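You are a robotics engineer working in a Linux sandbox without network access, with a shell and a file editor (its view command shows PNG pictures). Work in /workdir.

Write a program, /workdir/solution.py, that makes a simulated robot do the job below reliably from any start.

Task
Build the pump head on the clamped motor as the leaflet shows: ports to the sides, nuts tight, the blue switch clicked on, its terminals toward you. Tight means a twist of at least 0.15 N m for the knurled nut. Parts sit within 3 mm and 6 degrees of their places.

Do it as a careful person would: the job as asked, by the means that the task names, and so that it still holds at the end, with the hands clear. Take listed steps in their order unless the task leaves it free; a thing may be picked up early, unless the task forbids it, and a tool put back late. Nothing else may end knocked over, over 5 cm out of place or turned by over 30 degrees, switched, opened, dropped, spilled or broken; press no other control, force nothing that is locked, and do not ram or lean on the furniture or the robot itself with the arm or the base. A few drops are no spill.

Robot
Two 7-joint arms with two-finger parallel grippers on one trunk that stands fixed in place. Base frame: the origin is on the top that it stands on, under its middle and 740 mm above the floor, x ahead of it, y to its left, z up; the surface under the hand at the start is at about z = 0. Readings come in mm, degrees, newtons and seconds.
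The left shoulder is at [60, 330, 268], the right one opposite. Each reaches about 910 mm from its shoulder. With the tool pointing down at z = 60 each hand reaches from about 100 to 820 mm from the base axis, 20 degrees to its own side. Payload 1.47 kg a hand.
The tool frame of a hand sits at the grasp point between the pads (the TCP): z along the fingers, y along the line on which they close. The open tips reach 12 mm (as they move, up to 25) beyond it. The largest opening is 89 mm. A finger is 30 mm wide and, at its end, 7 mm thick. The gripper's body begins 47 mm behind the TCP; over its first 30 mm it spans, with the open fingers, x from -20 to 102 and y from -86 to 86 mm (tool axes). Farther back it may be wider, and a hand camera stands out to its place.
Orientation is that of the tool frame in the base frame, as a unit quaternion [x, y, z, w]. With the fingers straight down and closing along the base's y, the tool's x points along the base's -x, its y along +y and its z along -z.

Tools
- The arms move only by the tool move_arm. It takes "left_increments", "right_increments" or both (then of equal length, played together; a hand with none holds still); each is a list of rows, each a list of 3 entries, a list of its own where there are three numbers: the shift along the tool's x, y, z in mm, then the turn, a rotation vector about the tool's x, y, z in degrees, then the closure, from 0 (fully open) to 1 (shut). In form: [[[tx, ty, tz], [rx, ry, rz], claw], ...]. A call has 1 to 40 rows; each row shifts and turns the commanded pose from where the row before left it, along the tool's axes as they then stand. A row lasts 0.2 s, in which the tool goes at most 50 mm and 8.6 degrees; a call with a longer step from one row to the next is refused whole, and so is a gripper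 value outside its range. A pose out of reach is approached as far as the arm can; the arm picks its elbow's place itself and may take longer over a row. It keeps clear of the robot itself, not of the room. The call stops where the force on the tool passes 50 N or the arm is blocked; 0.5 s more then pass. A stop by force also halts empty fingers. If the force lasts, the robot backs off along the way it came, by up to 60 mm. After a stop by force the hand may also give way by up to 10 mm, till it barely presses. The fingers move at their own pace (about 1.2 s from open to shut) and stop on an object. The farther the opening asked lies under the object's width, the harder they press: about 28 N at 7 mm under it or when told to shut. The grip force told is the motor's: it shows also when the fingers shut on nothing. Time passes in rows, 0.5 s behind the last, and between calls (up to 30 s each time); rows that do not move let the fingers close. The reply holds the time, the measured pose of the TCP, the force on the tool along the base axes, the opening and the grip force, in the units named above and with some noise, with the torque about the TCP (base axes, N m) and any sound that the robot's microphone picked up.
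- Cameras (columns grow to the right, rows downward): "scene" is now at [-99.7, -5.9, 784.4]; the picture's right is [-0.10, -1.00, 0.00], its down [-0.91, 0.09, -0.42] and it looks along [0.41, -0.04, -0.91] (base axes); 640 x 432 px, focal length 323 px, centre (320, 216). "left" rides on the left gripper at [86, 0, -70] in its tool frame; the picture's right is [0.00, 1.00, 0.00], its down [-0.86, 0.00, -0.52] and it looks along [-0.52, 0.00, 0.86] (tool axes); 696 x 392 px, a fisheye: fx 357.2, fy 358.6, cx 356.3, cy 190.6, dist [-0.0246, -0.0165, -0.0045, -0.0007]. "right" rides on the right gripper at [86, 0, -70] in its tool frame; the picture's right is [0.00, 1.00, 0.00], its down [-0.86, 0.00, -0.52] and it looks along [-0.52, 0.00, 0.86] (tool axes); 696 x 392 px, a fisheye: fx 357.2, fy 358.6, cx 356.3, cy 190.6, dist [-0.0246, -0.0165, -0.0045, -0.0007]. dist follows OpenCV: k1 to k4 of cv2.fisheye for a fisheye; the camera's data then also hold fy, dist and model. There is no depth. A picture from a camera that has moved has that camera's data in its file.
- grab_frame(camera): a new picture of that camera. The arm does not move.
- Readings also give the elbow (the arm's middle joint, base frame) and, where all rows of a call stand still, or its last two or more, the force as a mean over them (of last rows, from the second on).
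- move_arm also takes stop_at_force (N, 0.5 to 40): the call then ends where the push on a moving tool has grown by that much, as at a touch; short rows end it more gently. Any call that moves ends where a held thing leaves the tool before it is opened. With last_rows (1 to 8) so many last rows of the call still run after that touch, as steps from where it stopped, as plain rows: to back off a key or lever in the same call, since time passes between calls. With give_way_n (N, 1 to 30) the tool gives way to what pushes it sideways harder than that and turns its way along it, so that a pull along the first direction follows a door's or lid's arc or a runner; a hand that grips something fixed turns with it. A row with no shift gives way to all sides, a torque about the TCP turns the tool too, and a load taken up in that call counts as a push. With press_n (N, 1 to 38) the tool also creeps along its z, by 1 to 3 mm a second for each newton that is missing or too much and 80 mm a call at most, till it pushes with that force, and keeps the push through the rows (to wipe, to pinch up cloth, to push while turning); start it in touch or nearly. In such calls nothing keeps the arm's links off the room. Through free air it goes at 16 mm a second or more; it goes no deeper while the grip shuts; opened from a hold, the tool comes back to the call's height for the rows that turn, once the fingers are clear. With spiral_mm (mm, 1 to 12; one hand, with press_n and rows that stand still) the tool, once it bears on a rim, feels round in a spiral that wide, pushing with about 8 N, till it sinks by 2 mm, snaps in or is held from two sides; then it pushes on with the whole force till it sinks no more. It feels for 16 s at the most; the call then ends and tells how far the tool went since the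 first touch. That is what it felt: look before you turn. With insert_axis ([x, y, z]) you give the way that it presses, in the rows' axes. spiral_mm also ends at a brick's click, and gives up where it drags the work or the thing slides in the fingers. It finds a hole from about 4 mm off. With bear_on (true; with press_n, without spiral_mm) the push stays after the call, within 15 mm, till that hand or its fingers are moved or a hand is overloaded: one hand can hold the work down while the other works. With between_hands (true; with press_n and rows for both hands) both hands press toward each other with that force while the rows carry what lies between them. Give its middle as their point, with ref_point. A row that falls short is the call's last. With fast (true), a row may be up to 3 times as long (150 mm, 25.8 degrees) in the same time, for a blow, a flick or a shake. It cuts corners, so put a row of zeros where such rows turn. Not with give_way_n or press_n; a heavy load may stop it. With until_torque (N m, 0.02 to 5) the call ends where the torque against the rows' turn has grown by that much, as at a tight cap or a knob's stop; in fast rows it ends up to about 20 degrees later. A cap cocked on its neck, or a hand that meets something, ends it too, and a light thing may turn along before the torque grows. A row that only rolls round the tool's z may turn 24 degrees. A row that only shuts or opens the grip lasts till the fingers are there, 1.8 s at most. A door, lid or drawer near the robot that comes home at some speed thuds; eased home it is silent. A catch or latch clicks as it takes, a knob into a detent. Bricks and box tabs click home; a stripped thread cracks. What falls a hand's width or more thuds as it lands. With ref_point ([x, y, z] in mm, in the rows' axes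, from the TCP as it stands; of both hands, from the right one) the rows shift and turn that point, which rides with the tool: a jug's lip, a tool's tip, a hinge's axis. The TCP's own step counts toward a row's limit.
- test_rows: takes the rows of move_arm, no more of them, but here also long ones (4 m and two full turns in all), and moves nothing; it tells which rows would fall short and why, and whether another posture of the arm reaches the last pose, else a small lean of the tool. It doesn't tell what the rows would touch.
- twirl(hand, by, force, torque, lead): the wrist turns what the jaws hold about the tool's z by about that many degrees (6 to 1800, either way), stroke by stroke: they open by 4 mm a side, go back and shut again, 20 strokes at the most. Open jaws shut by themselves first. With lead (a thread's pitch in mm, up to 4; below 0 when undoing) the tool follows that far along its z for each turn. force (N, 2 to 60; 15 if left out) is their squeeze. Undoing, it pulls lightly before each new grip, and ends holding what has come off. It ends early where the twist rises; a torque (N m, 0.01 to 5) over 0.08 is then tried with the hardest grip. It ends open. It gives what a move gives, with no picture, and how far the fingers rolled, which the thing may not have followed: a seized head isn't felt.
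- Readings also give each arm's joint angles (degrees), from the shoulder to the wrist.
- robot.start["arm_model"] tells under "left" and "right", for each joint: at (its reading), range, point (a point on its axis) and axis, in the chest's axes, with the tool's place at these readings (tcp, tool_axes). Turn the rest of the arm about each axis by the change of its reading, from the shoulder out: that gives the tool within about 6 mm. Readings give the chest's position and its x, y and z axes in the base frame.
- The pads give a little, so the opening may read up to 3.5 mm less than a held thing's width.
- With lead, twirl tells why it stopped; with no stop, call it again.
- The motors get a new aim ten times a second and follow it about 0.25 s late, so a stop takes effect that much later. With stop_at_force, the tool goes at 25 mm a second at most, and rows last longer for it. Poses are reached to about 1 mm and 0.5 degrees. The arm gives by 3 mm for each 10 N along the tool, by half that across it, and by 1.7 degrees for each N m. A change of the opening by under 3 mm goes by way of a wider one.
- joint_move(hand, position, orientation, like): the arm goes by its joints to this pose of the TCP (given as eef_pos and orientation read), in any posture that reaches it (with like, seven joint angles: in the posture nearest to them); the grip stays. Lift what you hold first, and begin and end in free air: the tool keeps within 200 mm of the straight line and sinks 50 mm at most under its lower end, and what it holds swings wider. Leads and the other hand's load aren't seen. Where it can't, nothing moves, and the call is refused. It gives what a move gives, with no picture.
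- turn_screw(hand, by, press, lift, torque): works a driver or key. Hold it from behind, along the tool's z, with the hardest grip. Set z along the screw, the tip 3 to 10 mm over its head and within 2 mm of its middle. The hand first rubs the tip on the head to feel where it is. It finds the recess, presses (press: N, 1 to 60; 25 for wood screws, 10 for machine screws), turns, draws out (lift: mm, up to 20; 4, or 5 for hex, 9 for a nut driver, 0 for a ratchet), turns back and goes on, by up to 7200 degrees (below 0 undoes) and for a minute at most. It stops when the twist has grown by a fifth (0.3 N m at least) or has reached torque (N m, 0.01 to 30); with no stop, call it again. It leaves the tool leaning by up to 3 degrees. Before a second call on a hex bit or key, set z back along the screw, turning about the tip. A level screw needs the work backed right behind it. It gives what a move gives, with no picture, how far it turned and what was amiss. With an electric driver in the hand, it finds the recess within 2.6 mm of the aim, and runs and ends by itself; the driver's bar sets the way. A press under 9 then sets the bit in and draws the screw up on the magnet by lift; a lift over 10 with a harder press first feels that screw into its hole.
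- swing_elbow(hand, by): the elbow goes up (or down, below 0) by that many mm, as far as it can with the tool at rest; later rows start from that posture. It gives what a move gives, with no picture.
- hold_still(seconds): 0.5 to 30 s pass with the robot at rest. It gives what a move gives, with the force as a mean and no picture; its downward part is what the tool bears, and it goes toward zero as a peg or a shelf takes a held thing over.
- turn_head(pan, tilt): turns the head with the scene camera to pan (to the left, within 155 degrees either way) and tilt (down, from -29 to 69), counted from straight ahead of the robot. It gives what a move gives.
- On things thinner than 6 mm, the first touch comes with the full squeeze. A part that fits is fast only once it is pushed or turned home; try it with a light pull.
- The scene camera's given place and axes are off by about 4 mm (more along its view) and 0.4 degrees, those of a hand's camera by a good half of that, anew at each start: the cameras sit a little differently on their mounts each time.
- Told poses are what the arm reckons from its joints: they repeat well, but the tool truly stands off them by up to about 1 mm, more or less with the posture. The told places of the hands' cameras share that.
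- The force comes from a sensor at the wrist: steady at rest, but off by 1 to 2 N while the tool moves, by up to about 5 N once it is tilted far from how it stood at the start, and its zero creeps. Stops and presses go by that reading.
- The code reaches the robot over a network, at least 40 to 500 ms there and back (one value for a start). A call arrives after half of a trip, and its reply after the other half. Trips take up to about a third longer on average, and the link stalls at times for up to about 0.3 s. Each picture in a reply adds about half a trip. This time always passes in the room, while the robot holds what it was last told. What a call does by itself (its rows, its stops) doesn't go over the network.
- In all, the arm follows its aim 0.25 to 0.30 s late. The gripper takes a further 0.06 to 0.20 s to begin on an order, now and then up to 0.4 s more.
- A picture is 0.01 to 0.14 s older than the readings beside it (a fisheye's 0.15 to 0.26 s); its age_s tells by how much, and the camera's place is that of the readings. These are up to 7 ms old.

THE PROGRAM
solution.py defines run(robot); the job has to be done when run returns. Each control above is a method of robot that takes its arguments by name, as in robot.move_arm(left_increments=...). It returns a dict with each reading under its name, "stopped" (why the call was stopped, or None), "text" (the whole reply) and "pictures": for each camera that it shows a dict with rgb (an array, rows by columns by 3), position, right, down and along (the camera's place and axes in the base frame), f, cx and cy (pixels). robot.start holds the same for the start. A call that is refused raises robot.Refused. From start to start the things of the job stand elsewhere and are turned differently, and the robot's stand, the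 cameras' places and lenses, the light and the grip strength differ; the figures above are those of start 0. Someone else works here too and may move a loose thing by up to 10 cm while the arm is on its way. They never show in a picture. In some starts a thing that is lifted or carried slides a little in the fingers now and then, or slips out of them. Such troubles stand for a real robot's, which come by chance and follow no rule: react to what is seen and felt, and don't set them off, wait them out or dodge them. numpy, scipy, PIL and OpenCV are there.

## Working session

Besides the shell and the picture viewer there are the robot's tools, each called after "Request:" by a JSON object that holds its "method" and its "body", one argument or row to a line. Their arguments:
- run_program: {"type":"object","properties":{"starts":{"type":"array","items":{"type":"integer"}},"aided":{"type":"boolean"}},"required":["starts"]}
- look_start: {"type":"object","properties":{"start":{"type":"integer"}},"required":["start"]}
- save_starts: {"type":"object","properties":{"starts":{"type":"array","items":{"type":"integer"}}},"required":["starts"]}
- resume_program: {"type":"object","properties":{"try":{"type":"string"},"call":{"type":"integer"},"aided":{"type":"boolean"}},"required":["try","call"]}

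Start 0 reads:
clock: 0.0
left_eef_pos: [390.5, 32.5, 333.5]
left_orientation: [-0.001, 1.0, 0.0, 0.0]
left_contact_force: [0.0, 0.0, 0.0]
left_ft_torque: [0.0, 0.0, 0.0]
left_finger_gap: 88.8
left_grasp_force: 0.1
left_joint angles: [37.1, -6.8, 4.6, 107.0, 0.6, 79.7, -138.4]
left_elbow: [71.0, 316.1, 565.1]
right_eef_pos: [315.4, -232.0, 409.1]
right_orientation: [0.0, 1.0, 0.0, 0.0]
right_contact_force: [0.0, 0.0, 0.0]
right_ft_torque: [0.0, 0.0, 0.0]
right_finger_gap: 88.8
right_grasp_force: 0.1
right_joint angles: [63.2, -42.2, -23.6, 118.3, -15.9, 101.0, -137.9]
right_elbow: [6.0, -483.1, 517.2]
chest position: [0.1, 0.1, 268.0]
chest axes: [[1.0, 0.0004, 0.0], [-0.0004, 1.0, 0.0], [0.0, 0.0, 1.0]]
head pan, tilt: [-5.5, 65.5]
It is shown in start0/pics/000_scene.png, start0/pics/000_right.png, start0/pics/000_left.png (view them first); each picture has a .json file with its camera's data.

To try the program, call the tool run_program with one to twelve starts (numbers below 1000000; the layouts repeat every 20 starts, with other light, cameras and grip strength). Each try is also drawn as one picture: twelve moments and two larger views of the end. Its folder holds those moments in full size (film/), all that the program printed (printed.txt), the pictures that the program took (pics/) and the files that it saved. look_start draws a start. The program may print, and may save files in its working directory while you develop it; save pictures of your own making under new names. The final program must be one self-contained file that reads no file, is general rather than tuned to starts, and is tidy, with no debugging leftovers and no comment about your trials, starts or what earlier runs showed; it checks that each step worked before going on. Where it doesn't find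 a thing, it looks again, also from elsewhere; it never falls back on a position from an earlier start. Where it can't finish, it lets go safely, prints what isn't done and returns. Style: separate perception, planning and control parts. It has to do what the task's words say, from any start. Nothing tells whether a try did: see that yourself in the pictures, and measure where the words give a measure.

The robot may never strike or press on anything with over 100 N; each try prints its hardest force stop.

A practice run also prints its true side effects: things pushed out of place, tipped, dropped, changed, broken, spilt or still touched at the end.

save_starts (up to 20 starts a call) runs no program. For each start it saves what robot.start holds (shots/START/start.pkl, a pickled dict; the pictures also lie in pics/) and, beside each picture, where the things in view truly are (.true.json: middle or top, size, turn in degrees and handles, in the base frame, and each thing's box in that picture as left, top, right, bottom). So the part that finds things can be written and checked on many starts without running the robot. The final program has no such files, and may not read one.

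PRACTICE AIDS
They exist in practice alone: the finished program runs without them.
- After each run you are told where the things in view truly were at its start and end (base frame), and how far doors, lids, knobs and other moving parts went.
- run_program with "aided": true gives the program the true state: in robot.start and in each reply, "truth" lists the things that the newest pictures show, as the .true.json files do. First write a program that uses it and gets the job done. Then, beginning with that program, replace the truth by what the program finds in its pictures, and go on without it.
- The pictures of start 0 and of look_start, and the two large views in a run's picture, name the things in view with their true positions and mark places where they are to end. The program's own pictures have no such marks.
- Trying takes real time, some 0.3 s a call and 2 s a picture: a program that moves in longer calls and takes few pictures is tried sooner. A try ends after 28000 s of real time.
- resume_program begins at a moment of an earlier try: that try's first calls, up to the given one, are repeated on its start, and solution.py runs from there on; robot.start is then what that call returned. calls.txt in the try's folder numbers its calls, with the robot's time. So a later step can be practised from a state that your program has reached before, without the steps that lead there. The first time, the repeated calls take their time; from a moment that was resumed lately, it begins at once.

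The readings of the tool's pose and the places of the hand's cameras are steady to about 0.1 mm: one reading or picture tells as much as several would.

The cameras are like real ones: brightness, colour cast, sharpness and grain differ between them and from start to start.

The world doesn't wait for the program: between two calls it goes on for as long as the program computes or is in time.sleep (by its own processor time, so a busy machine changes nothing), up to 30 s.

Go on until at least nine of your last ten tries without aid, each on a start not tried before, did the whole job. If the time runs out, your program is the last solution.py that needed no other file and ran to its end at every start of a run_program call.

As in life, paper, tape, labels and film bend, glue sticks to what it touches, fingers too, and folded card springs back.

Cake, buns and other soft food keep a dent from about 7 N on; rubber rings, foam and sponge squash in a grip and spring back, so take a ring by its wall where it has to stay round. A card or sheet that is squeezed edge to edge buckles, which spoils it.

```bash
cd /workdir; ls -laR . | head -50; cat start0/pics/*.json; nproc; free -g; python3 -c "import cv2, scipy, numpy; print(cv2.__version__, scipy.__version__, numpy.__version__)"
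```

```text
.:
total 16
drwxr-xr-x  4 agent agent 4096 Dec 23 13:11 .
drwxr-xr-x 22 root  root  4096 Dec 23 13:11 ..
drwxr-xr-x  2 agent agent 4096 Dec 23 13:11 pics
drwxr-xr-x  3 agent agent 4096 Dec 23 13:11 start0

./pics:
total 8
drwxr-xr-x 2 agent agent 4096 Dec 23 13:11 .
drwxr-xr-x 4 agent agent 4096 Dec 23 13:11 ..

./start0:
total 12
drwxr-xr-x 3 agent agent 4096 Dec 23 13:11 .
drwxr-xr-x 4 agent agent 4096 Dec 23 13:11 ..
drwxr-xr-x 2 agent agent 4096 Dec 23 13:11 pics

./start0/pics:
total 1120
drwxr-xr-x 2 agent agent   4096 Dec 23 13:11 .
drwxr-xr-x 3 agent agent   4096 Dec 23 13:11 ..
-rw-r--r-- 1 agent agent    271 Jan  1  1970 000_left.json
-rw-r--r-- 1 agent agent 360466 Jan  1  1970 000_left.png
-rw-r--r-- 1 agent agent    270 Jan  1  1970 000_right.json
-rw-r--r-- 1 agent agent 338654 Jan  1  1970 000_right.png
-rw-r--r-- 1 agent agent    195 Jan  1  1970 000_scene.json
-rw-r--r-- 1 agent agent 418571 Jan  1  1970 000_scene.png
{"position": [304.7, 32.8, 403.6], "right": [-0.0029, 1.0, -0.0017], "down": [0.8556, 0.0034, 0.5175], "along": [0.5175, 0.0002, -0.8556], "f": 357.2, "cx": 356.3, "cy": 190.6, "fy": 358.6, "dist": [-0.0246, -0.0165, -0.0045, -0.0007], "model": "fisheye", "age_s": 0.237}{"position": [230.6, -232.3, 479.1], "right": [-0.0023, 1.0, -0.002], "down": [0.8559, 0.003, 0.517], "along": [0.517, -0.0005, -0.8559], "f": 357.2, "cx": 356.3, "cy": 190.6, "fy": 358.6, "dist": [-0.0246, -0.0165, -0.0045, -0.0007], "model": "fisheye", "age_s": 0.223}{"position": [-99.7, -5.9, 784.4], "right": [-0.0962, -0.9954, 0.0], "down": [-0.9055, 0.0875, -0.4151], "along": [0.4132, -0.0399, -0.9098], "f": 323.0, "cx": 320.0, "cy": 216.0, "age_s": 0.043}2
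               total        used        free      shared  buff/cache   available
Mem:               3           0           3           0           0           3
Swap:              0           0           0
4.12.0 1.16.1 2.3.5
```

View /workdir/start0/pics/000_scene.png

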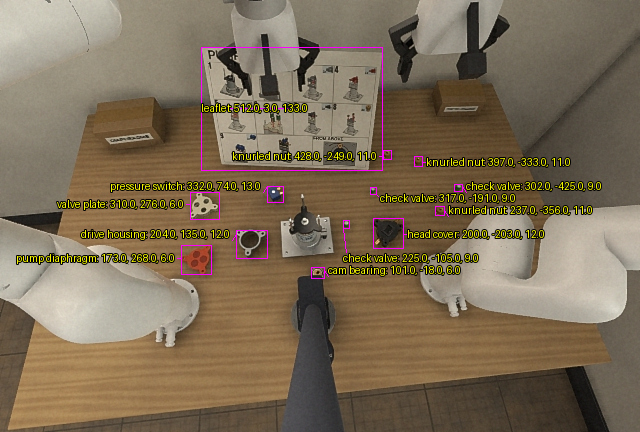

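View /workdir/start0/pics/000_right.png

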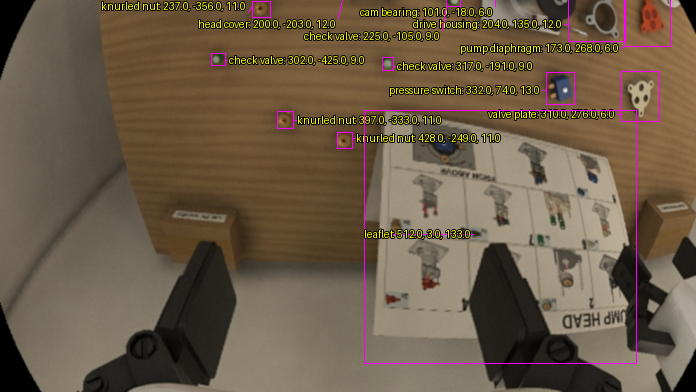

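View /workdir/start0/pics/000_left.png

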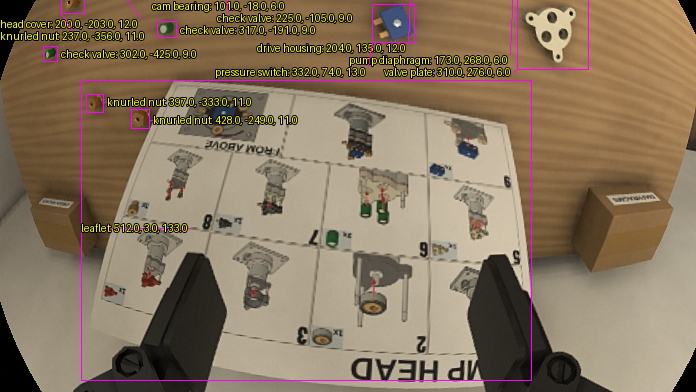

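Request:
{"method": "save_starts", "body": {
  "starts": [0,1,2,3,4,5,6,7,8,9,10,11,12,13,14,15,16,17,18,19]
}}

```text
shots/0: start.pkl, pics/000_scene.true.json, pics/000_right.true.json, pics/000_left.true.json
shots/1: start.pkl, pics/000_scene.true.json, pics/000_right.true.json, pics/000_left.true.json
shots/2: start.pkl, pics/000_scene.true.json, pics/000_right.true.json, pics/000_left.true.json
shots/3: start.pkl, pics/000_scene.true.json, pics/000_right.true.json, pics/000_left.true.json
shots/4: start.pkl, pics/000_scene.true.json, pics/000_right.true.json, pics/000_left.true.json
shots/5: start.pkl, pics/000_scene.true.json, pics/000_right.true.json, pics/000_left.true.json
shots/6: start.pkl, pics/000_scene.true.json, pics/000_right.true.json, pics/000_left.true.json
shots/7: start.pkl, pics/000_scene.true.json, pics/000_right.true.json, pics/000_left.true.json
shots/8: start.pkl, pics/000_scene.true.json, pics/000_right.true.json, pics/000_left.true.json
shots/9: start.pkl, pics/000_scene.true.json, pics/000_right.true.json, pics/000_left.true.json
shots/10: start.pkl, pics/000_scene.true.json, pics/000_right.true.json, pics/000_left.true.json
shots/11: start.pkl, pics/000_scene.true.json, pics/000_right.true.json, pics/000_left.true.json
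shots/12: start.pkl, pics/000_scene.true.json, pics/000_right.true.json, pics/000_left.true.json
shots/13: start.pkl, pics/000_scene.true.json, pics/000_right.true.json, pics/000_left.true.json
shots/14: start.pkl, pics/000_scene.true.json, pics/000_right.true.json, pics/000_left.true.json
shots/15: start.pkl, pics/000_scene.true.json, pics/000_right.true.json, pics/000_left.true.json
shots/16: start.pkl, pics/000_scene.true.json, pics/000_right.true.json, pics/000_left.true.json
shots/17: start.pkl, pics/000_scene.true.json, pics/000_right.true.json, pics/000_left.true.json
shots/18: start.pkl, pics/000_scene.true.json, pics/000_right.true.json, pics/000_left.true.json
shots/19: start.pkl, pics/000_scene.true.json, pics/000_right.true.json, pics/000_left.true.json
```

```bash
cd /workdir; ls -R shots | head -30; for f in shots/0/pics/*.true.json; do echo $f; cat $f; echo; done; python3 -c "
import pickle
d=pickle.load(open('shots/0/start.pkl','rb'))
for k,v in d.items():
    if k!='pictures': print(k,repr(v))
print({k:{a:b for a,b in v.items() if a!='rgb'} for k,v in d['pictures'].items()})
"
```

```text
shots:
0
1
10
11
12
13
14
15
16
17
18
19
2
3
4
5
6
7
8
9

shots/0:
pics
start.pkl

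shots/0/pics:
000_left.json
000_left.png
000_left.true.json
shots/0/pics/000_left.true.json
{"time_s": 0.0, "things": [{"name": "cam bearing", "centre": [101.0, -18.0, 6.0], "size": [30.0, 30.0, 12.0], "yaw": 143.0, "tilt": 0, "foot_top_z": [0.0, 12.0], "box": [291, -164, 324, -141]}, {"name": "drive housing", "centre": [204.0, 135.0, 12.0], "size": [75.0, 70.0, 24.0], "yaw": -158.0, "tilt": 0, "foot_top_z": [0.0, 24.0], "box": [412, -121, 494, -50]}, {"name": "pump diaphragm", "centre": [173.0, 268.0, 6.0], "size": [75.0, 70.0, 12.0], "yaw": -128.0, "tilt": 0, "foot_top_z": [0.0, 12.0], "box": [514, -119, 595, -41]}, {"name": "valve plate", "centre": [310.0, 276.0, 6.0], "size": [75.0, 70.0, 12.0], "yaw": 47.0, "tilt": 0, "foot_top_z": [0.0, 12.0], "box": [517, -5, 588, 69]}, {"name": "check valve", "centre": [302.0, -425.0, 9.0], "size": [14.0, 14.0, 18.0], "yaw": 67.0, "tilt": 0, "foot_top_z": [0.0, 18.0], "box": [43, 46, 57, 61]}, {"name": "check valve", "centre": [225.0, -105.0, 9.0], "size": [14.0, 14.0, 18.0], "yaw": 86.0, "tilt": 0, "foot_top_z": [0.0, 18.0], "box": [217, -67, 239, -49]}, {"name": "check valve", "centre": [317.0, -191.0, 9.0], "size": [14.0, 14.0, 18.0], "yaw": -58.0, "tilt": 0, "foot_top_z": [0.0, 18.0], "box": [157, 21, 176, 37]}, {"name": "head cover", "centre": [200.0, -203.0, 12.0], "size": [96.0, 70.0, 24.0], "yaw": -49.0, "tilt": 0, "foot_top_z": [0.0, 24.0], "box": [112, -104, 198, -21]}, {"name": "knurled nut", "centre": [397.0, -333.0, 11.0], "size": [20.0, 20.0, 21.0], "yaw": -174.0, "tilt": 0, "foot_top_z": [0.0, 21.0], "box": [86, 94, 103, 112]}, {"name": "knurled nut", "centre": [237.0, -356.0, 11.0], "size": [20.0, 20.0, 21.0], "yaw": -78.0, "tilt": 0, "foot_top_z": [0.0, 21.0], "box": [61, -12, 84, 13]}, {"name": "knurled nut", "centre":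 [428.0, -249.0, 11.0], "size": [20.0, 20.0, 21.0], "yaw": -178.0, "tilt": 0, "foot_top_z": [0.0, 21.0], "box": [131, 109, 149, 128]}, {"name": "pressure switch", "centre": [332.0, 74.0, 13.0], "size": [34.0, 35.0, 26.0], "yaw": 25.0, "tilt": 0, "foot_top_z": [0.0, 26.0], "box": [372, 4, 414, 42]}, {"name": "leaflet", "centre": [512.0, 3.0, 133.0], "size": [420.0, 193.0, 265.0], "yaw": -98.0, "tilt": 0, "foot_top_z": [0.0, 265.0], "box": [81, 80, 531, 380]}]}
shots/0/pics/000_right.true.json
{"time_s": 0.0, "things": [{"name": "cam bearing", "centre": [101.0, -18.0, 6.0], "size": [30.0, 30.0, 12.0], "yaw": 143.0, "tilt": 0, "foot_top_z": [0.0, 12.0], "box": [499, -84, 529, -56]}, {"name": "drive housing", "centre": [204.0, 135.0, 12.0], "size": [75.0, 70.0, 24.0], "yaw": -158.0, "tilt": 0, "foot_top_z": [0.0, 24.0], "box": [568, -19, 624, 41]}, {"name": "pump diaphragm", "centre": [173.0, 268.0, 6.0], "size": [75.0, 70.0, 12.0], "yaw": -128.0, "tilt": 0, "foot_top_z": [0.0, 12.0], "box": [625, -16, 670, 46]}, {"name": "valve plate", "centre": [310.0, 276.0, 6.0], "size": [75.0, 70.0, 12.0], "yaw": 47.0, "tilt": 0, "foot_top_z": [0.0, 12.0], "box": [621, 71, 659, 121]}, {"name": "check valve", "centre": [302.0, -425.0, 9.0], "size": [14.0, 14.0, 18.0], "yaw": 67.0, "tilt": 0, "foot_top_z": [0.0, 18.0], "box": [211, 53, 225, 65]}, {"name": "check valve", "centre": [225.0, -105.0, 9.0], "size": [14.0, 14.0, 18.0], "yaw": 86.0, "tilt": 0, "foot_top_z": [0.0, 18.0], "box": [446, -6, 460, 6]}, {"name": "check valve", "centre": [317.0, -191.0, 9.0], "size": [14.0, 14.0, 18.0], "yaw": -58.0, "tilt": 0, "foot_top_z": [0.0, 18.0], "box": [382, 57, 393, 70]}, {"name": "head cover", "centre": [200.0, -203.0, 12.0], "size": [96.0, 70.0, 24.0], "yaw": -49.0, "tilt": 0, "foot_top_z": [0.0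, 24.0], "box": [342, -57, 410, -1]}, {"name": "knurled nut", "centre": [397.0, -333.0, 11.0], "size": [20.0, 20.0, 21.0], "yaw": -174.0, "tilt": 0, "foot_top_z": [0.0, 21.0], "box": [277, 111, 293, 128]}, {"name": "knurled nut", "centre": [237.0, -356.0, 11.0], "size": [20.0, 20.0, 21.0], "yaw": -78.0, "tilt": 0, "foot_top_z": [0.0, 21.0], "box": [252, 1, 270, 17]}, {"name": "knurled nut", "centre": [428.0, -249.0, 11.0], "size": [20.0, 20.0, 21.0], "yaw": -178.0, "tilt": 0, "foot_top_z": [0.0, 21.0], "box": [337, 132, 352, 148]}, {"name": "pressure switch", "centre": [332.0, 74.0, 13.0], "size": [34.0, 35.0, 26.0], "yaw": 25.0, "tilt": 0, "foot_top_z": [0.0, 26.0], "box": [546, 72, 574, 104]}, {"name": "leaflet", "centre": [512.0, 3.0, 133.0], "size": [420.0, 193.0, 265.0], "yaw": -98.0, "tilt": 0, "foot_top_z": [0.0, 265.0], "box": [364, 110, 636, 363]}]}
shots/0/pics/000_scene.true.json
{"time_s": 0.0, "things": [{"name": "cam bearing", "centre": [101.0, -18.0, 6.0], "size": [30.0, 30.0, 12.0], "yaw": 143.0, "tilt": 0, "foot_top_z": [0.0, 12.0], "box": [311, 267, 324, 278]}, {"name": "drive housing", "centre": [204.0, 135.0, 12.0], "size": [75.0, 70.0, 24.0], "yaw": -158.0, "tilt": 0, "foot_top_z": [0.0, 24.0], "box": [236, 230, 267, 258]}, {"name": "pump diaphragm", "centre": [173.0, 268.0, 6.0], "size": [75.0, 70.0, 12.0], "yaw": -128.0, "tilt": 0, "foot_top_z": [0.0, 12.0], "box": [181, 245, 211, 274]}, {"name": "valve plate", "centre": [310.0, 276.0, 6.0], "size": [75.0, 70.0, 12.0], "yaw": 47.0, "tilt": 0, "foot_top_z": [0.0, 12.0], "box": [190, 192, 219, 219]}, {"name": "check valve", "centre": [302.0, -425.0, 9.0], "size": [14.0, 14.0, 18.0], "yaw": 67.0, "tilt": 0, "foot_top_z": [0.0, 18.0], "box": [454, 184, 462, 191]}, {"name": "check valve", "centre": [225.0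, -105.0, 9.0], "size": [14.0, 14.0, 18.0], "yaw": 86.0, "tilt": 0, "foot_top_z": [0.0, 18.0], "box": [343, 220, 349, 228]}, {"name": "check valve", "centre": [317.0, -191.0, 9.0], "size": [14.0, 14.0, 18.0], "yaw": -58.0, "tilt": 0, "foot_top_z": [0.0, 18.0], "box": [370, 187, 376, 194]}, {"name": "head cover", "centre": [200.0, -203.0, 12.0], "size": [96.0, 70.0, 24.0], "yaw": -49.0, "tilt": 0, "foot_top_z": [0.0, 24.0], "box": [373, 218, 403, 248]}, {"name": "knurled nut", "centre": [397.0, -333.0, 11.0], "size": [20.0, 20.0, 21.0], "yaw": -174.0, "tilt": 0, "foot_top_z": [0.0, 21.0], "box": [414, 156, 422, 166]}, {"name": "knurled nut", "centre": [237.0, -356.0, 11.0], "size": [20.0, 20.0, 21.0], "yaw": -78.0, "tilt": 0, "foot_top_z": [0.0, 21.0], "box": [435, 206, 444, 215]}, {"name": "knurled nut", "centre": [428.0, -249.0, 11.0], "size": [20.0, 20.0, 21.0], "yaw": -178.0, "tilt": 0, "foot_top_z": [0.0, 21.0], "box": [383, 150, 391, 159]}, {"name": "pressure switch", "centre": [332.0, 74.0, 13.0], "size": [34.0, 35.0, 26.0], "yaw": 25.0, "tilt": 0, "foot_top_z": [0.0, 26.0], "box": [267, 186, 283, 202]}, {"name": "leaflet", "centre": [512.0, 3.0, 133.0], "size": [420.0, 193.0, 265.0], "yaw": -98.0, "tilt": 0, "foot_top_z": [0.0, 265.0], "box": [201, 47, 382, 170]}]}
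stopped None
text 'clock: 0.0\nleft_eef_pos: [390.5, 32.5, 333.5]\nleft_orientation: [-0.001, 1.0, 0.0, 0.0]\nleft_contact_force: [0.0, 0.0, 0.0]\nleft_ft_torque: [0.0, 0.0, 0.0]\nleft_finger_gap: 88.8\nleft_grasp_force: 0.1\nleft_joint angles: [37.1, -6.8, 4.6, 107.0, 0.6, 79.7, -138.4]\nleft_elbow: [71.0, 316.1, 565.1]\nright_eef_pos: [315.4, -232.0, 409.1]\nright_orientation: [0.0, 1.0, 0.0, 0.0]\nright_contact_force: [0.0, 0.0, 0.0]\nright_ft_torque: [0.0, 0.0, 0.0]\nright_finger_gap: 88.8\nright_grasp_force: 0.1\nright_joint angles: [63.2, -42.2, -23.6, 118.3, -15.9, 101.0, -137.9]\nright_elbow: [6.0, -483.1, 517.2]\nchest position: [0.1, 0.1, 268.0]\nchest axes: [[1.0, 0.0004, 0.0], [-0.0004, 1.0, 0.0], [0.0, 0.0, 1.0]]\nhead pan, tilt: [-5.5, 65.5]'
clock 0.0
left_eef_pos [390.5, 32.5, 333.5]
left_orientation [-0.001, 1.0, 0.0, 0.0]
left_contact_force [0.0, 0.0, 0.0]
left_ft_torque [0.0, 0.0, 0.0]
left_finger_gap 88.8
left_grasp_force 0.1
left_joint angles [37.1, -6.8, 4.6, 107.0, 0.6, 79.7, -138.4]
left_elbow [71.0, 316.1, 565.1]
right_eef_pos [315.4, -232.0, 409.1]
right_orientation [0.0, 1.0, 0.0, 0.0]
right_contact_force [0.0, 0.0, 0.0]
right_ft_torque [0.0, 0.0, 0.0]
right_finger_gap 88.8
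right_grasp_force 0.1
right_joint angles [63.2, -42.2, -23.6, 118.3, -15.9, 101.0, -137.9]
right_elbow [6.0, -483.1, 517.2]
chest position [0.1, 0.1, 268.0]
chest axes [[1.0, 0.0004, 0.0], [-0.0004, 1.0, 0.0], [0.0, 0.0, 1.0]]
head pan, tilt [-5.5, 65.5]
arm_model {'left': {'at': [37.09, -6.75, 4.59, 107.02, 0.56, 79.71, -138.41], 'range': [[-175.0, 175.0], [-116.0, 118.0], [-175.0, 175.0], [-3.0, 181.0], [-175.0, 175.0], [-95.0, 178.0], [-175.0, 175.0]], 'point': [[60.0, 330.0, 0.0], [60.0, 330.0, 0.0], [32.5, 350.8, 291.0], [71.4, 316.1, 297.2], [333.5, 82.8, 312.3], [333.5, 82.8, 312.3], [390.4, 32.4, 215.3]], 'axis': [[0.0, 0.0, -1.0], [0.603, 0.7977, 0.0], [0.0938, -0.0709, -0.9931], [0.6645, 0.7472, 0.0094], [-0.7364, 0.6526, 0.1785], [0.6632, 0.7484, -0.0001], [0.0, 0.0002, 1.0]], 'slides': [False, False, False, False, False, False, False], 'tcp': [390.4, 32.4, 65.5], 'tool_axes': [[-1.0, -0.0008, 0.0], [-0.0008, 1.0, -0.0002], [0.0, -0.0002, -1.0]]}, 'right': {'at': [63.2, -42.19, -23.61, 118.28, -15.91, 101.04, -137.88], 'range': [[-175.0, 175.0], [-116.0, 118.0], [-175.0, 175.0], [-3.0, 181.0], [-175.0, 175.0], [-95.0, 178.0], [-175.0, 175.0]], 'point': [[60.0, -330.0, 0.0], [60.0, -330.0, 0.0], [-28.7, -505.6, 217.1], [6.1, -483.3, 249.4], [259.1, -283.0, 388.0], [259.1, -283.0, 388.0], [315.4, -232.1, 290.9]], 'axis': [[0.0, 0.0, 1.0], [-0.8926, 0.4509, 0.0], [-0.3028, -0.5994, 0.7409], [-0.684, 0.6781, 0.269], [0.7279, 0.6586, 0.1909], [-0.6709, 0.7416, -0.0001], [-0.0004, -0.0006, -1.0]], 'slides': [False, False, False, False, False, False, False], 'tcp': [315.4, -232.2, 141.1], 'tool_axes': [[-1.0, -0.0002, 0.0004], [-0.0002, 1.0, -0.0006], [-0.0004, -0.0006, -1.0]]}}
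{'scene': {'position': array([-99.7,  -5.9, 784.4]), 'right': array([-0.0962, -0.9954,  0.    ]), 'down': array([-0.9055,  0.0875, -0.4151]), 'along': array([ 0.4132, -0.0399, -0.9098]), 'f': 323.0, 'cx': 320.0, 'cy': 216.0, 'age_s': 0.043}, 'right': {'position': array([ 230.6, -232.3,  479.1]), 'right': array([-0.0023,  1.    , -0.002 ]), 'down': array([0.8559, 0.003 , 0.517 ]), 'along': array([ 5.170e-01, -5.000e-04, -8.559e-01]), 'f': 357.2, 'cx': 356.3, 'cy': 190.6, 'fy': 358.6, 'dist': array([-0.0246, -0.0165, -0.0045, -0.0007]), 'model': 'fisheye', 'age_s': 0.223}, 'left': {'position': array([304.7,  32.8, 403.6]), 'right': array([-0.0029,  1.    , -0.0017]), 'down': array([0.8556, 0.0034, 0.5175]), 'along': array([ 5.175e-01,  2.000e-04, -8.556e-01]), 'f': 357.2, 'cx': 356.3, 'cy': 190.6, 'fy': 358.6, 'dist': array([-0.0246, -0.0165, -0.0045, -0.0007]), 'model': 'fisheye', 'age_s': 0.237}}
```

```bash
cd /workdir; mkdir -p tools tmp; python3 - <<'E'
import pickle, json, numpy as np, cv2
ims=[]
for s in range(20):
    d=pickle.load(open(f'shots/{s}/start.pkl','rb'))
    ims.append(d['pictures']['scene']['rgb'])
    t=json.load(open(f'shots/{s}/pics/000_scene.true.json'))
    print(s, d['left_eef_pos'], d['right_eef_pos'], d['head pan, tilt'], d['pictures']['scene']['position'], d['pictures']['scene']['f'], d['pictures']['left']['f'],d['chest position'])
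    for x in t['things']:
        print('    ',x['name'],x['centre'],x['yaw'],x['tilt'],x['size'] if s<3 else '', [k for k in x if k not in ('name','centre','size','yaw','tilt','foot_top_z','box')] or '')
for k in range(0,20,4):
    m=np.vstack([np.hstack(ims[k:k+2]),np.hstack(ims[k+2:k+4])])
    cv2.imwrite(f'tmp/m{k}.png',cv2.resize(m[...,::-1],None,fx=1.5,fy=1.5,interpolation=cv2.INTER_CUBIC))
E
```

```text
0 [390.5, 32.5, 333.5] [315.4, -232.0, 409.1] [-5.5, 65.5] [-99.7  -5.9 784.4] 323.0 357.2 [0.1, 0.1, 268.0]
     cam bearing [101.0, -18.0, 6.0] 143.0 0 [30.0, 30.0, 12.0] 
     drive housing [204.0, 135.0, 12.0] -158.0 0 [75.0, 70.0, 24.0] 
     pump diaphragm [173.0, 268.0, 6.0] -128.0 0 [75.0, 70.0, 12.0] 
     valve plate [310.0, 276.0, 6.0] 47.0 0 [75.0, 70.0, 12.0] 
     check valve [302.0, -425.0, 9.0] 67.0 0 [14.0, 14.0, 18.0] 
     check valve [225.0, -105.0, 9.0] 86.0 0 [14.0, 14.0, 18.0] 
     check valve [317.0, -191.0, 9.0] -58.0 0 [14.0, 14.0, 18.0] 
     head cover [200.0, -203.0, 12.0] -49.0 0 [96.0, 70.0, 24.0] 
     knurled nut [397.0, -333.0, 11.0] -174.0 0 [20.0, 20.0, 21.0] 
     knurled nut [237.0, -356.0, 11.0] -78.0 0 [20.0, 20.0, 21.0] 
     knurled nut [428.0, -249.0, 11.0] -178.0 0 [20.0, 20.0, 21.0] 
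     pressure switch [332.0, 74.0, 13.0] 25.0 0 [34.0, 35.0, 26.0] 
     leaflet [512.0, 3.0, 133.0] -98.0 0 [420.0, 193.0, 265.0] 
1 [394.4, 393.0, 336.7] [460.9, 39.0, 348.0] [9.6, 65.8] [-100.6   10.1  784. ] 311.2 357.2 [0.1, 0.1, 268.0]
     cam bearing [197.0, 170.0, 6.0] -38.0 0 [30.0, 30.0, 12.0] 
     drive housing [217.0, 290.0, 12.0] -9.0 0 [75.0, 70.0, 24.0] 
     pump diaphragm [406.0, 257.0, 6.0] 77.0 0 [75.0, 70.0, 12.0] 
     valve plate [268.0, 401.0, 6.0] 125.0 0 [75.0, 70.0, 12.0] 
     check valve [440.0, 80.0, 9.0] 68.0 0 [14.0, 14.0, 18.0] 
     check valve [121.0, -82.0, 9.0] -45.0 0 [14.0, 14.0, 18.0] 
     check valve [445.0, 6.0, 9.0] 16.0 0 [14.0, 14.0, 18.0] 
     head cover [167.0, 52.0, 12.0] -103.0 0 [96.0, 70.0, 24.0] 
     knurled nut [316.0, -179.0, 11.0] -24.0 0 [20.0, 20.0, 21.0] 
     knurled nut [75.0, -207.0, 11.0] -94.0 0 [20.0, 20.0, 21.0] 
     knurled nut [271.0, -66.0, 11.0] 89.0 0 [20.0, 20.0, 21.0] 
     pressure switch [243.0, -208.0, 13.0] 12.0 0 [34.0, 35.0, 26.0] 
     leaflet [583.0, 147.0, 133.0] -92.0 0 [420.0, 193.0, 265.0] 
2 [337.3, 198.9, 421.5] [387.4, -61.7, 331.7] [20.6, 64.1] [-101.7   21.9  785.8] 299.6 357.2 [-0.1, -0.2, 268.0]
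     cam bearing [203.0, 125.0, 6.0] -92.0 0 [30.0, 30.0, 12.0] 
     drive housing [279.0, 321.0, 12.0] -76.0 0 [75.0, 70.0, 24.0] 
     pump diaphragm [155.0, 470.0, 6.0] -121.0 0 [75.0, 70.0, 12.0] 
     valve plate [388.0, 314.0, 6.0] -5.0 0 [75.0, 70.0, 12.0] 
     check valve [402.0, -258.0, 9.0] 73.0 0 [14.0, 14.0, 18.0] 
     check valve [420.0, 119.0, 9.0] -144.0 0 [14.0, 14.0, 18.0] 
     check valve [401.0, -150.0, 9.0] -1.0 0 [14.0, 14.0, 18.0] 
     head cover [200.0, -9.0, 12.0] 102.0 0 [96.0, 70.0, 24.0] 
     knurled nut [149.0, -141.0, 11.0] 139.0 0 [20.0, 20.0, 21.0] 
     knurled nut [323.0, -173.0, 11.0] -39.0 0 [20.0, 20.0, 21.0] 
     knurled nut [414.0, -198.0, 11.0] 49.0 0 [20.0, 20.0, 21.0] 
     pressure switch [353.0, 47.0, 13.0] -67.0 0 [34.0, 35.0, 26.0] 
     leaflet [600.0, 114.0, 133.0] -104.0 0 [420.0, 193.0, 265.0] 
3 [338.6, 196.5, 380.5] [364.4, -142.9, 379.1] [-6.1, 60.1] [-93.2  -7.2 790.4] 323.2 357.2 [0.1, -0.1, 268.0]
     cam bearing [185.0, 308.0, 6.0] -179.0 0  
     drive housing [274.0, 82.0, 12.0] -99.0 0  
     pump diaphragm [408.0, 46.0, 6.0] -135.0 0  
     valve plate [368.0, 230.0, 6.0] -165.0 0  
     check valve [418.0, -141.0, 9.0] -48.0 0  
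     check valve [491.0, -254.0, 9.0] 170.0 0  
     check valve [538.0, -364.0, 9.0] -135.0 0  
     head cover [228.0, -215.0, 12.0] -41.0 0  
     knurled nut [190.0, -382.0, 11.0] -61.0 0  
     knurled nut [200.0, -53.0, 11.0] 131.0 0  
     knurled nut [358.0, -208.0, 11.0] 15.0 0  
     pressure switch [389.0, -534.0, 13.0] 9.0 0  
     leaflet [595.0, 51.0, 133.0] -87.0 0  
4 [361.0, 359.0, 356.3] [318.2, -36.8, 414.6] [22.9, 68.0] [-107.1   22.3  781.8] 262.9 357.2 [0.1, 0.0, 267.8]
     cam bearing [401.0, 66.0, 6.0] -123.0 0  
     drive housing [299.0, 303.0, 12.0] 141.0 0  
     pump diaphragm [49.0, 213.0, 6.0] 121.0 0  
     valve plate [302.0, 523.0, 6.0] -125.0 0  
     check valve [412.0, 11.0, 9.0] -38.0 0  
     check valve [370.0, -243.0, 9.0] -17.0 0  
     check valve [402.0, -185.0, 9.0] 104.0 0  
     head cover [294.0, -151.0, 12.0] -35.0 0  
     knurled nut [32.0, -130.0, 11.0] -179.0 0  
     knurled nut [53.0, -87.0, 11.0] -143.0 0  
     knurled nut [277.0, 54.0, 11.0] 72.0 0  
     pressure switch [125.0, -123.0, 13.0] -107.0 0  
     leaflet [563.0, 161.0, 133.0] -84.0 0  
5 [318.2, 37.0, 405.2] [318.6, -227.7, 389.7] [-18.0, 65.3] [-102.1  -18.8  784.6] 307.3 357.2 [-0.1, 0.1, 267.9]
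     cam bearing [319.0, -155.0, 6.0] 66.0 0  
     drive housing [211.0, 63.0, 12.0] -48.0 0  
     pump diaphragm [367.0, 222.0, 6.0] 142.0 0  
     valve plate [509.0, 217.0, 6.0] 136.0 0  
     check valve [303.0, 78.0, 9.0] -85.0 0  
     check valve [184.0, -312.0, 9.0] -82.0 0  
     check valve [287.0, -202.0, 9.0] 28.0 0  
     head cover [398.0, -453.0, 12.0] -80.0 0  
     knurled nut [113.0, -95.0, 11.0] -157.0 0  
     knurled nut [197.0, -184.0, 11.0] 110.0 0  
     knurled nut [470.0, -282.0, 11.0] -58.0 0  
     pressure switch [265.0, -508.0, 13.0] -57.0 0  
     leaflet [623.0, -102.0, 133.0] -94.0 0  
6 [402.2, 229.0, 319.9] [456.2, -77.8, 364.7] [12.0, 64.7] [-99.7  12.8 785.3] 271.2 357.2 [-0.1, -0.0, 268.0]
     cam bearing [165.0, 11.0, 6.0] 177.0 0  
     drive housing [232.0, 321.0, 12.0] 45.0 0  
     pump diaphragm [394.0, 187.0, 6.0] 129.0 0  
     valve plate [409.0, 362.0, 6.0] -66.0 0  
     check valve [242.0, -105.0, 9.0] -137.0 0  
     check valve [299.0, 166.0, 9.0] 84.0 0  
     check valve [315.0, -53.0, 9.0] 6.0 0  
     head cover [501.0, -156.0, 12.0] -6.0 0  
     knurled nut [254.0, -228.0, 11.0] -6.0 0  
     knurled nut [366.0, -73.0, 11.0] -87.0 0  
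     knurled nut [281.0, -144.0, 11.0] -54.0 0  
     pressure switch [108.0, -122.0, 13.0] 156.0 0  
     leaflet [591.0, 130.0, 133.0] -93.0 0  
7 [391.8, 16.0, 399.9] [341.5, -312.5, 367.7] [-13.1, 63.9] [-99.  -14.2 786.1] 263.0 357.2 [0.1, -0.1, 268.0]
     cam bearing [407.0, 68.0, 6.0] -111.0 0  
     drive housing [170.0, 174.0, 12.0] 40.0 0  
     pump diaphragm [152.0, 61.0, 6.0] 158.0 0  
     valve plate [349.0, 187.0, 6.0] -63.0 0  
     check valve [256.0, -153.0, 9.0] -28.0 0  
     check valve [337.0, -243.0, 9.0] 0.0 0  
     check valve [376.0, -386.0, 9.0] 165.0 0  
     head cover [261.0, -246.0, 12.0] -113.0 0  
     knurled nut [374.0, -149.0, 11.0] 9.0 0  
     knurled nut [430.0, -389.0, 11.0] 28.0 0  
     knurled nut [160.0, -151.0, 11.0] -45.0 0  
     pressure switch [210.0, -522.0, 13.0] 88.0 0  
     leaflet [592.0, 71.0, 133.0] -104.0 0  
8 [344.6, 186.0, 348.7] [360.6, -151.4, 328.7] [22.8, 64.0] [-102.4   24.1  785.9] 267.0 357.2 [0.2, -0.0, 267.9]
     cam bearing [300.0, 28.0, 6.0] 70.0 0  
     drive housing [254.0, 301.0, 12.0] -67.0 0  
     pump diaphragm [247.0, 429.0, 6.0] -31.0 0  
     valve plate [67.0, 153.0, 6.0] -112.0 0  
     check valve [91.0, -123.0, 9.0] -2.0 0  
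     check valve [348.0, 102.0, 9.0] -32.0 0  
     check valve [281.0, -134.0, 9.0] 42.0 0  
     head cover [118.0, 13.0, 12.0] 66.0 0  
     knurled nut [197.0, -38.0, 11.0] 163.0 0  
     knurled nut [216.0, -198.0, 11.0] 84.0 0  
     knurled nut [328.0, -97.0, 11.0] 154.0 0  
     pressure switch [422.0, -153.0, 13.0] 66.0 0  
     leaflet [561.0, 217.0, 133.0] -89.0 0  
9 [382.6, 83.9, 403.5] [334.3, -203.3, 423.5] [-6.0, 63.8] [-97.6  -6.5 786.2] 309.7 357.2 [0.2, 0.2, 267.8]
     cam bearing [462.0, 162.0, 6.0] -123.0 0  
     drive housing [445.0, 5.0, 12.0] -53.0 0  
     pump diaphragm [205.0, 129.0, 6.0] -178.0 0  
     valve plate [265.0, 309.0, 6.0] -40.0 0  
     check valve [38.0, -227.0, 9.0] -77.0 0  
     check valve [407.0, -308.0, 9.0] 56.0 0  
     check valve [189.0, -434.0, 9.0] 179.0 0  
     head cover [98.0, -141.0, 12.0] 25.0 0  
     knurled nut [364.0, -282.0, 11.0] -35.0 0  
     knurled nut [386.0, -174.0, 11.0] -32.0 0  
     knurled nut [208.0, -293.0, 11.0] -40.0 0  
     pressure switch [311.0, -199.0, 13.0] -105.0 0  
     leaflet [611.0, 28.0, 133.0] -89.0 0  
10 [367.0, 136.7, 362.4] [359.8, -154.9, 341.9] [-23.2, 61.6] [-99.8 -25.8 788.7] 239.5 357.2 [0.1, -0.0, 267.9]
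     cam bearing [482.0, 101.0, 6.0] -153.0 0  
     drive housing [307.0, 24.0, 12.0] -38.0 0  
     pump diaphragm [226.0, 152.0, 6.0] -100.0 0  
     valve plate [325.0, 279.0, 6.0] -108.0 0  
     check valve [380.0, -96.0, 9.0] -118.0 0  
     check valve [389.0, -162.0, 9.0] 170.0 0  
     check valve [423.0, -139.0, 9.0] 166.0 0  
     head cover [185.0, -110.0, 12.0] 110.0 0  
     knurled nut [263.0, -561.0, 11.0] -154.0 0  
     knurled nut [400.0, -261.0, 11.0] 136.0 0  
     knurled nut [420.0, -571.0, 11.0] -43.0 0  
     pressure switch [151.0, -585.0, 13.0] 150.0 0  
     leaflet [564.0, -249.0, 133.0] -88.0 0  
11 [379.4, 96.8, 418.9] [326.7, -215.2, 378.7] [8.0, 64.6] [-99.    8.6 785.3] 311.9 357.2 [0.0, -0.0, 267.8]
     cam bearing [222.0, -88.0, 6.0] 108.0 0  
     drive housing [442.0, -57.0, 12.0] -83.0 0  
     pump diaphragm [205.0, 335.0, 6.0] 158.0 0  
     valve plate [116.0, 218.0, 6.0] 103.0 0  
     check valve [456.0, -280.0, 9.0] 12.0 0  
     check valve [365.0, -207.0, 9.0] 70.0 0  
     check valve [392.0, -277.0, 9.0] -31.0 0  
     head cover [334.0, 176.0, 12.0] 165.0 0  
     knurled nut [313.0, -76.0, 11.0] -79.0 0  
     knurled nut [363.0, -131.0, 11.0] 6.0 0  
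     knurled nut [425.0, -341.0, 11.0] 160.0 0  
     pressure switch [198.0, 120.0, 13.0] -86.0 0  
     leaflet [600.0, 38.0, 133.0] -91.0 0  
12 [340.5, 192.3, 342.8] [356.1, -162.8, 380.0] [-4.1, 61.7] [-94.9  -4.7 788.6] 252.1 357.2 [-0.2, -0.2, 268.0]
     cam bearing [219.0, 27.0, 6.0] 26.0 0  
     drive housing [270.0, 200.0, 12.0] 154.0 0  
     pump diaphragm [94.0, 178.0, 6.0] -12.0 0  
     valve plate [420.0, 250.0, 6.0] -87.0 0  
     check valve [203.0, -324.0, 9.0] -73.0 0  
     check valve [434.0, -164.0, 9.0] -114.0 0  
     check valve [483.0, -57.0, 9.0] -93.0 0  
     head cover [348.0, -70.0, 12.0] 86.0 0  
     knurled nut [293.0, -167.0, 11.0] -46.0 0  
     knurled nut [341.0, -174.0, 11.0] 64.0 0  
     knurled nut [316.0, -273.0, 11.0] 73.0 0  
     pressure switch [172.0, -54.0, 13.0] 19.0 0  
     leaflet [612.0, 63.0, 133.0] -90.0 0  
13 [354.7, 165.1, 320.6] [359.9, -153.4, 413.7] [-12.7, 67.2] [-103.1  -12.8  782.5] 242.3 357.2 [-0.2, -0.1, 268.0]
     cam bearing [310.0, 144.0, 6.0] 81.0 0  
     drive housing [108.0, 187.0, 12.0] -166.0 0  
     pump diaphragm [230.0, 184.0, 6.0] -107.0 0  
     valve plate [477.0, 199.0, 6.0] 5.0 0  
     check valve [298.0, -406.0, 9.0] 115.0 0  
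     check valve [411.0, -118.0, 9.0] 123.0 0  
     check valve [241.0, -314.0, 9.0] 38.0 0  
     head cover [180.0, -76.0, 12.0] -51.0 0  
     knurled nut [336.0, -408.0, 11.0] 9.0 0  
     knurled nut [414.0, 1.0, 11.0] 136.0 0  
     knurled nut [158.0, -359.0, 11.0] 31.0 0  
     pressure switch [343.0, -153.0, 13.0] 56.0 0  
     leaflet [599.0, -87.0, 133.0] -87.0 0  
14 [330.8, 209.5, 416.7] [382.3, -83.6, 398.5] [4.3, 66.3] [-100.5    4.4  783.6] 249.7 357.2 [0.1, -0.0, 267.9]
     cam bearing [380.0, 283.0, 6.0] -102.0 0  
     drive housing [334.0, 181.0, 12.0] -167.0 0  
     pump diaphragm [148.0, 172.0, 6.0] 175.0 0  
     valve plate [371.0, 362.0, 6.0] -178.0 0  
     check valve [377.0, -405.0, 9.0] 46.0 0  
     check valve [458.0, -170.0, 9.0] 164.0 0  
     check valve [292.0, -204.0, 9.0] 179.0 0  
     head cover [124.0, -84.0, 12.0] -8.0 0  
     knurled nut [139.0, -266.0, 11.0] 147.0 0  
     knurled nut [433.0, -331.0, 11.0] 132.0 0  
     knurled nut [416.0, 4.0, 11.0] 61.0 0  
     pressure switch [260.0, -129.0, 13.0] 177.0 0  
     leaflet [592.0, 42.0, 133.0] -87.0 0  
15 [378.7, 99.3, 400.3] [364.2, -285.6, 366.4] [-9.5, 65.8] [-100.6  -10.   784. ] 280.6 357.2 [0.2, 0.1, 267.9]
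     cam bearing [122.0, 215.0, 6.0] 6.0 0  
     drive housing [103.0, -88.0, 12.0] -107.0 0  
     pump diaphragm [391.0, 71.0, 6.0] -152.0 0  
     valve plate [361.0, 243.0, 6.0] -17.0 0  
     check valve [434.0, -361.0, 9.0] 45.0 0  
     check valve [344.0, -107.0, 9.0] -1.0 0  
     check valve [316.0, -369.0, 9.0] -179.0 0  
     head cover [312.0, -228.0, 12.0] -101.0 0  
     knurled nut [78.0, -432.0, 11.0] -162.0 0  
     knurled nut [77.0, -225.0, 11.0] -172.0 0  
     knurled nut [390.0, -299.0, 11.0] 100.0 0  
     pressure switch [371.0, -510.0, 13.0] -98.0 0  
     leaflet [571.0, -127.0, 133.0] -88.0 0  
16 [358.9, 292.1, 339.9] [495.4, -23.6, 329.7] [7.9, 64.3] [-98.5   8.6 785.6] 289.0 357.2 [0.0, -0.0, 268.0]
     cam bearing [258.0, 189.0, 6.0] -161.0 0  
     drive housing [396.0, 50.0, 12.0] -48.0 0  
     pump diaphragm [130.0, 86.0, 6.0] 24.0 0  
     valve plate [207.0, 324.0, 6.0] 117.0 0  
     check valve [202.0, -68.0, 9.0] 126.0 0  
     check valve [259.0, -198.0, 9.0] -83.0 0  
     check valve [92.0, -184.0, 9.0] -30.0 0  
     head cover [548.0, -293.0, 12.0] -48.0 0  
     knurled nut [346.0, -219.0, 11.0] -139.0 0  
     knurled nut [143.0, -5.0, 11.0] -165.0 0  
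     knurled nut [273.0, -118.0, 11.0] 148.0 0  
     pressure switch [351.0, -107.0, 13.0] -162.0 0  
     leaflet [579.0, 28.0, 133.0] -95.0 0  
17 [317.2, 47.5, 381.0] [322.7, -222.2, 386.2] [-5.3, 63.4] [-97.1  -5.9 786.5] 296.3 357.2 [-0.1, 0.3, 268.1]
     cam bearing [290.0, -159.0, 6.0] 124.0 0  
     drive housing [269.0, 260.0, 12.0] -46.0 0  
     pump diaphragm [184.0, -38.0, 6.0] 117.0 0  
     valve plate [443.0, 332.0, 6.0] 118.0 0  
     check valve [395.0, -146.0, 9.0] 145.0 0  
     check valve [466.0, -78.0, 9.0] -20.0 0  
     check valve [322.0, -375.0, 9.0] -93.0 0  
     head cover [194.0, -413.0, 12.0] -2.0 0  
     knurled nut [443.0, -227.0, 11.0] -109.0 0  
     knurled nut [232.0, -234.0, 11.0] 17.0 0  
     knurled nut [369.0, -264.0, 11.0] -99.0 0  
     pressure switch [429.0, -23.0, 13.0] -23.0 0  
     leaflet [611.0, -3.0, 133.0] -91.0 0  
18 [341.4, 192.2, 371.8] [374.9, -113.5, 337.4] [-2.9, 64.6] [-98.4  -3.1 785.2] 243.1 357.2 [-0.0, -0.0, 267.9]
     cam bearing [424.0, 155.0, 6.0] -34.0 0  
     drive housing [338.0, 217.0, 12.0] -9.0 0  
     pump diaphragm [397.0, 311.0, 6.0] -176.0 0  
     valve plate [219.0, 196.0, 6.0] 95.0 0  
     check valve [183.0, 112.0, 9.0] -7.0 0  
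     check valve [359.0, -351.0, 9.0] -142.0 0  
     check valve [382.0, 1.0, 9.0] 8.0 0  
     head cover [197.0, -430.0, 12.0] -90.0 0  
     knurled nut [492.0, -195.0, 11.0] -94.0 0  
     knurled nut [99.0, -225.0, 11.0] 7.0 0  
     knurled nut [278.0, -81.0, 11.0] -177.0 0  
     pressure switch [269.0, -213.0, 13.0] 56.0 0  
     leaflet [605.0, 59.0, 133.0] -99.0 0  
19 [343.8, 187.2, 409.9] [371.2, -127.8, 398.7] [5.4, 65.3] [-99.4   5.7 784.5] 273.1 357.2 [0.1, -0.1, 267.9]
     cam bearing [187.0, 128.0, 6.0] -45.0 0  
     drive housing [382.0, 99.0, 12.0] 146.0 0  
     pump diaphragm [110.0, 197.0, 6.0] -87.0 0  
     valve plate [349.0, 321.0, 6.0] -65.0 0  
     check valve [264.0, 2.0, 9.0] -36.0 0  
     check valve [446.0, -23.0, 9.0] -23.0 0  
     check valve [365.0, -310.0, 9.0] 39.0 0  
     head cover [328.0, -109.0, 12.0] -143.0 0  
     knurled nut [235.0, -248.0, 11.0] -23.0 0  
     knurled nut [472.0, -169.0, 11.0] -123.0 0  
     knurled nut [376.0, 5.0, 11.0] -3.0 0  
     pressure switch [358.0, -235.0, 13.0] 134.0 0  
     leaflet [600.0, 101.0, 133.0] -82.0 0  
```

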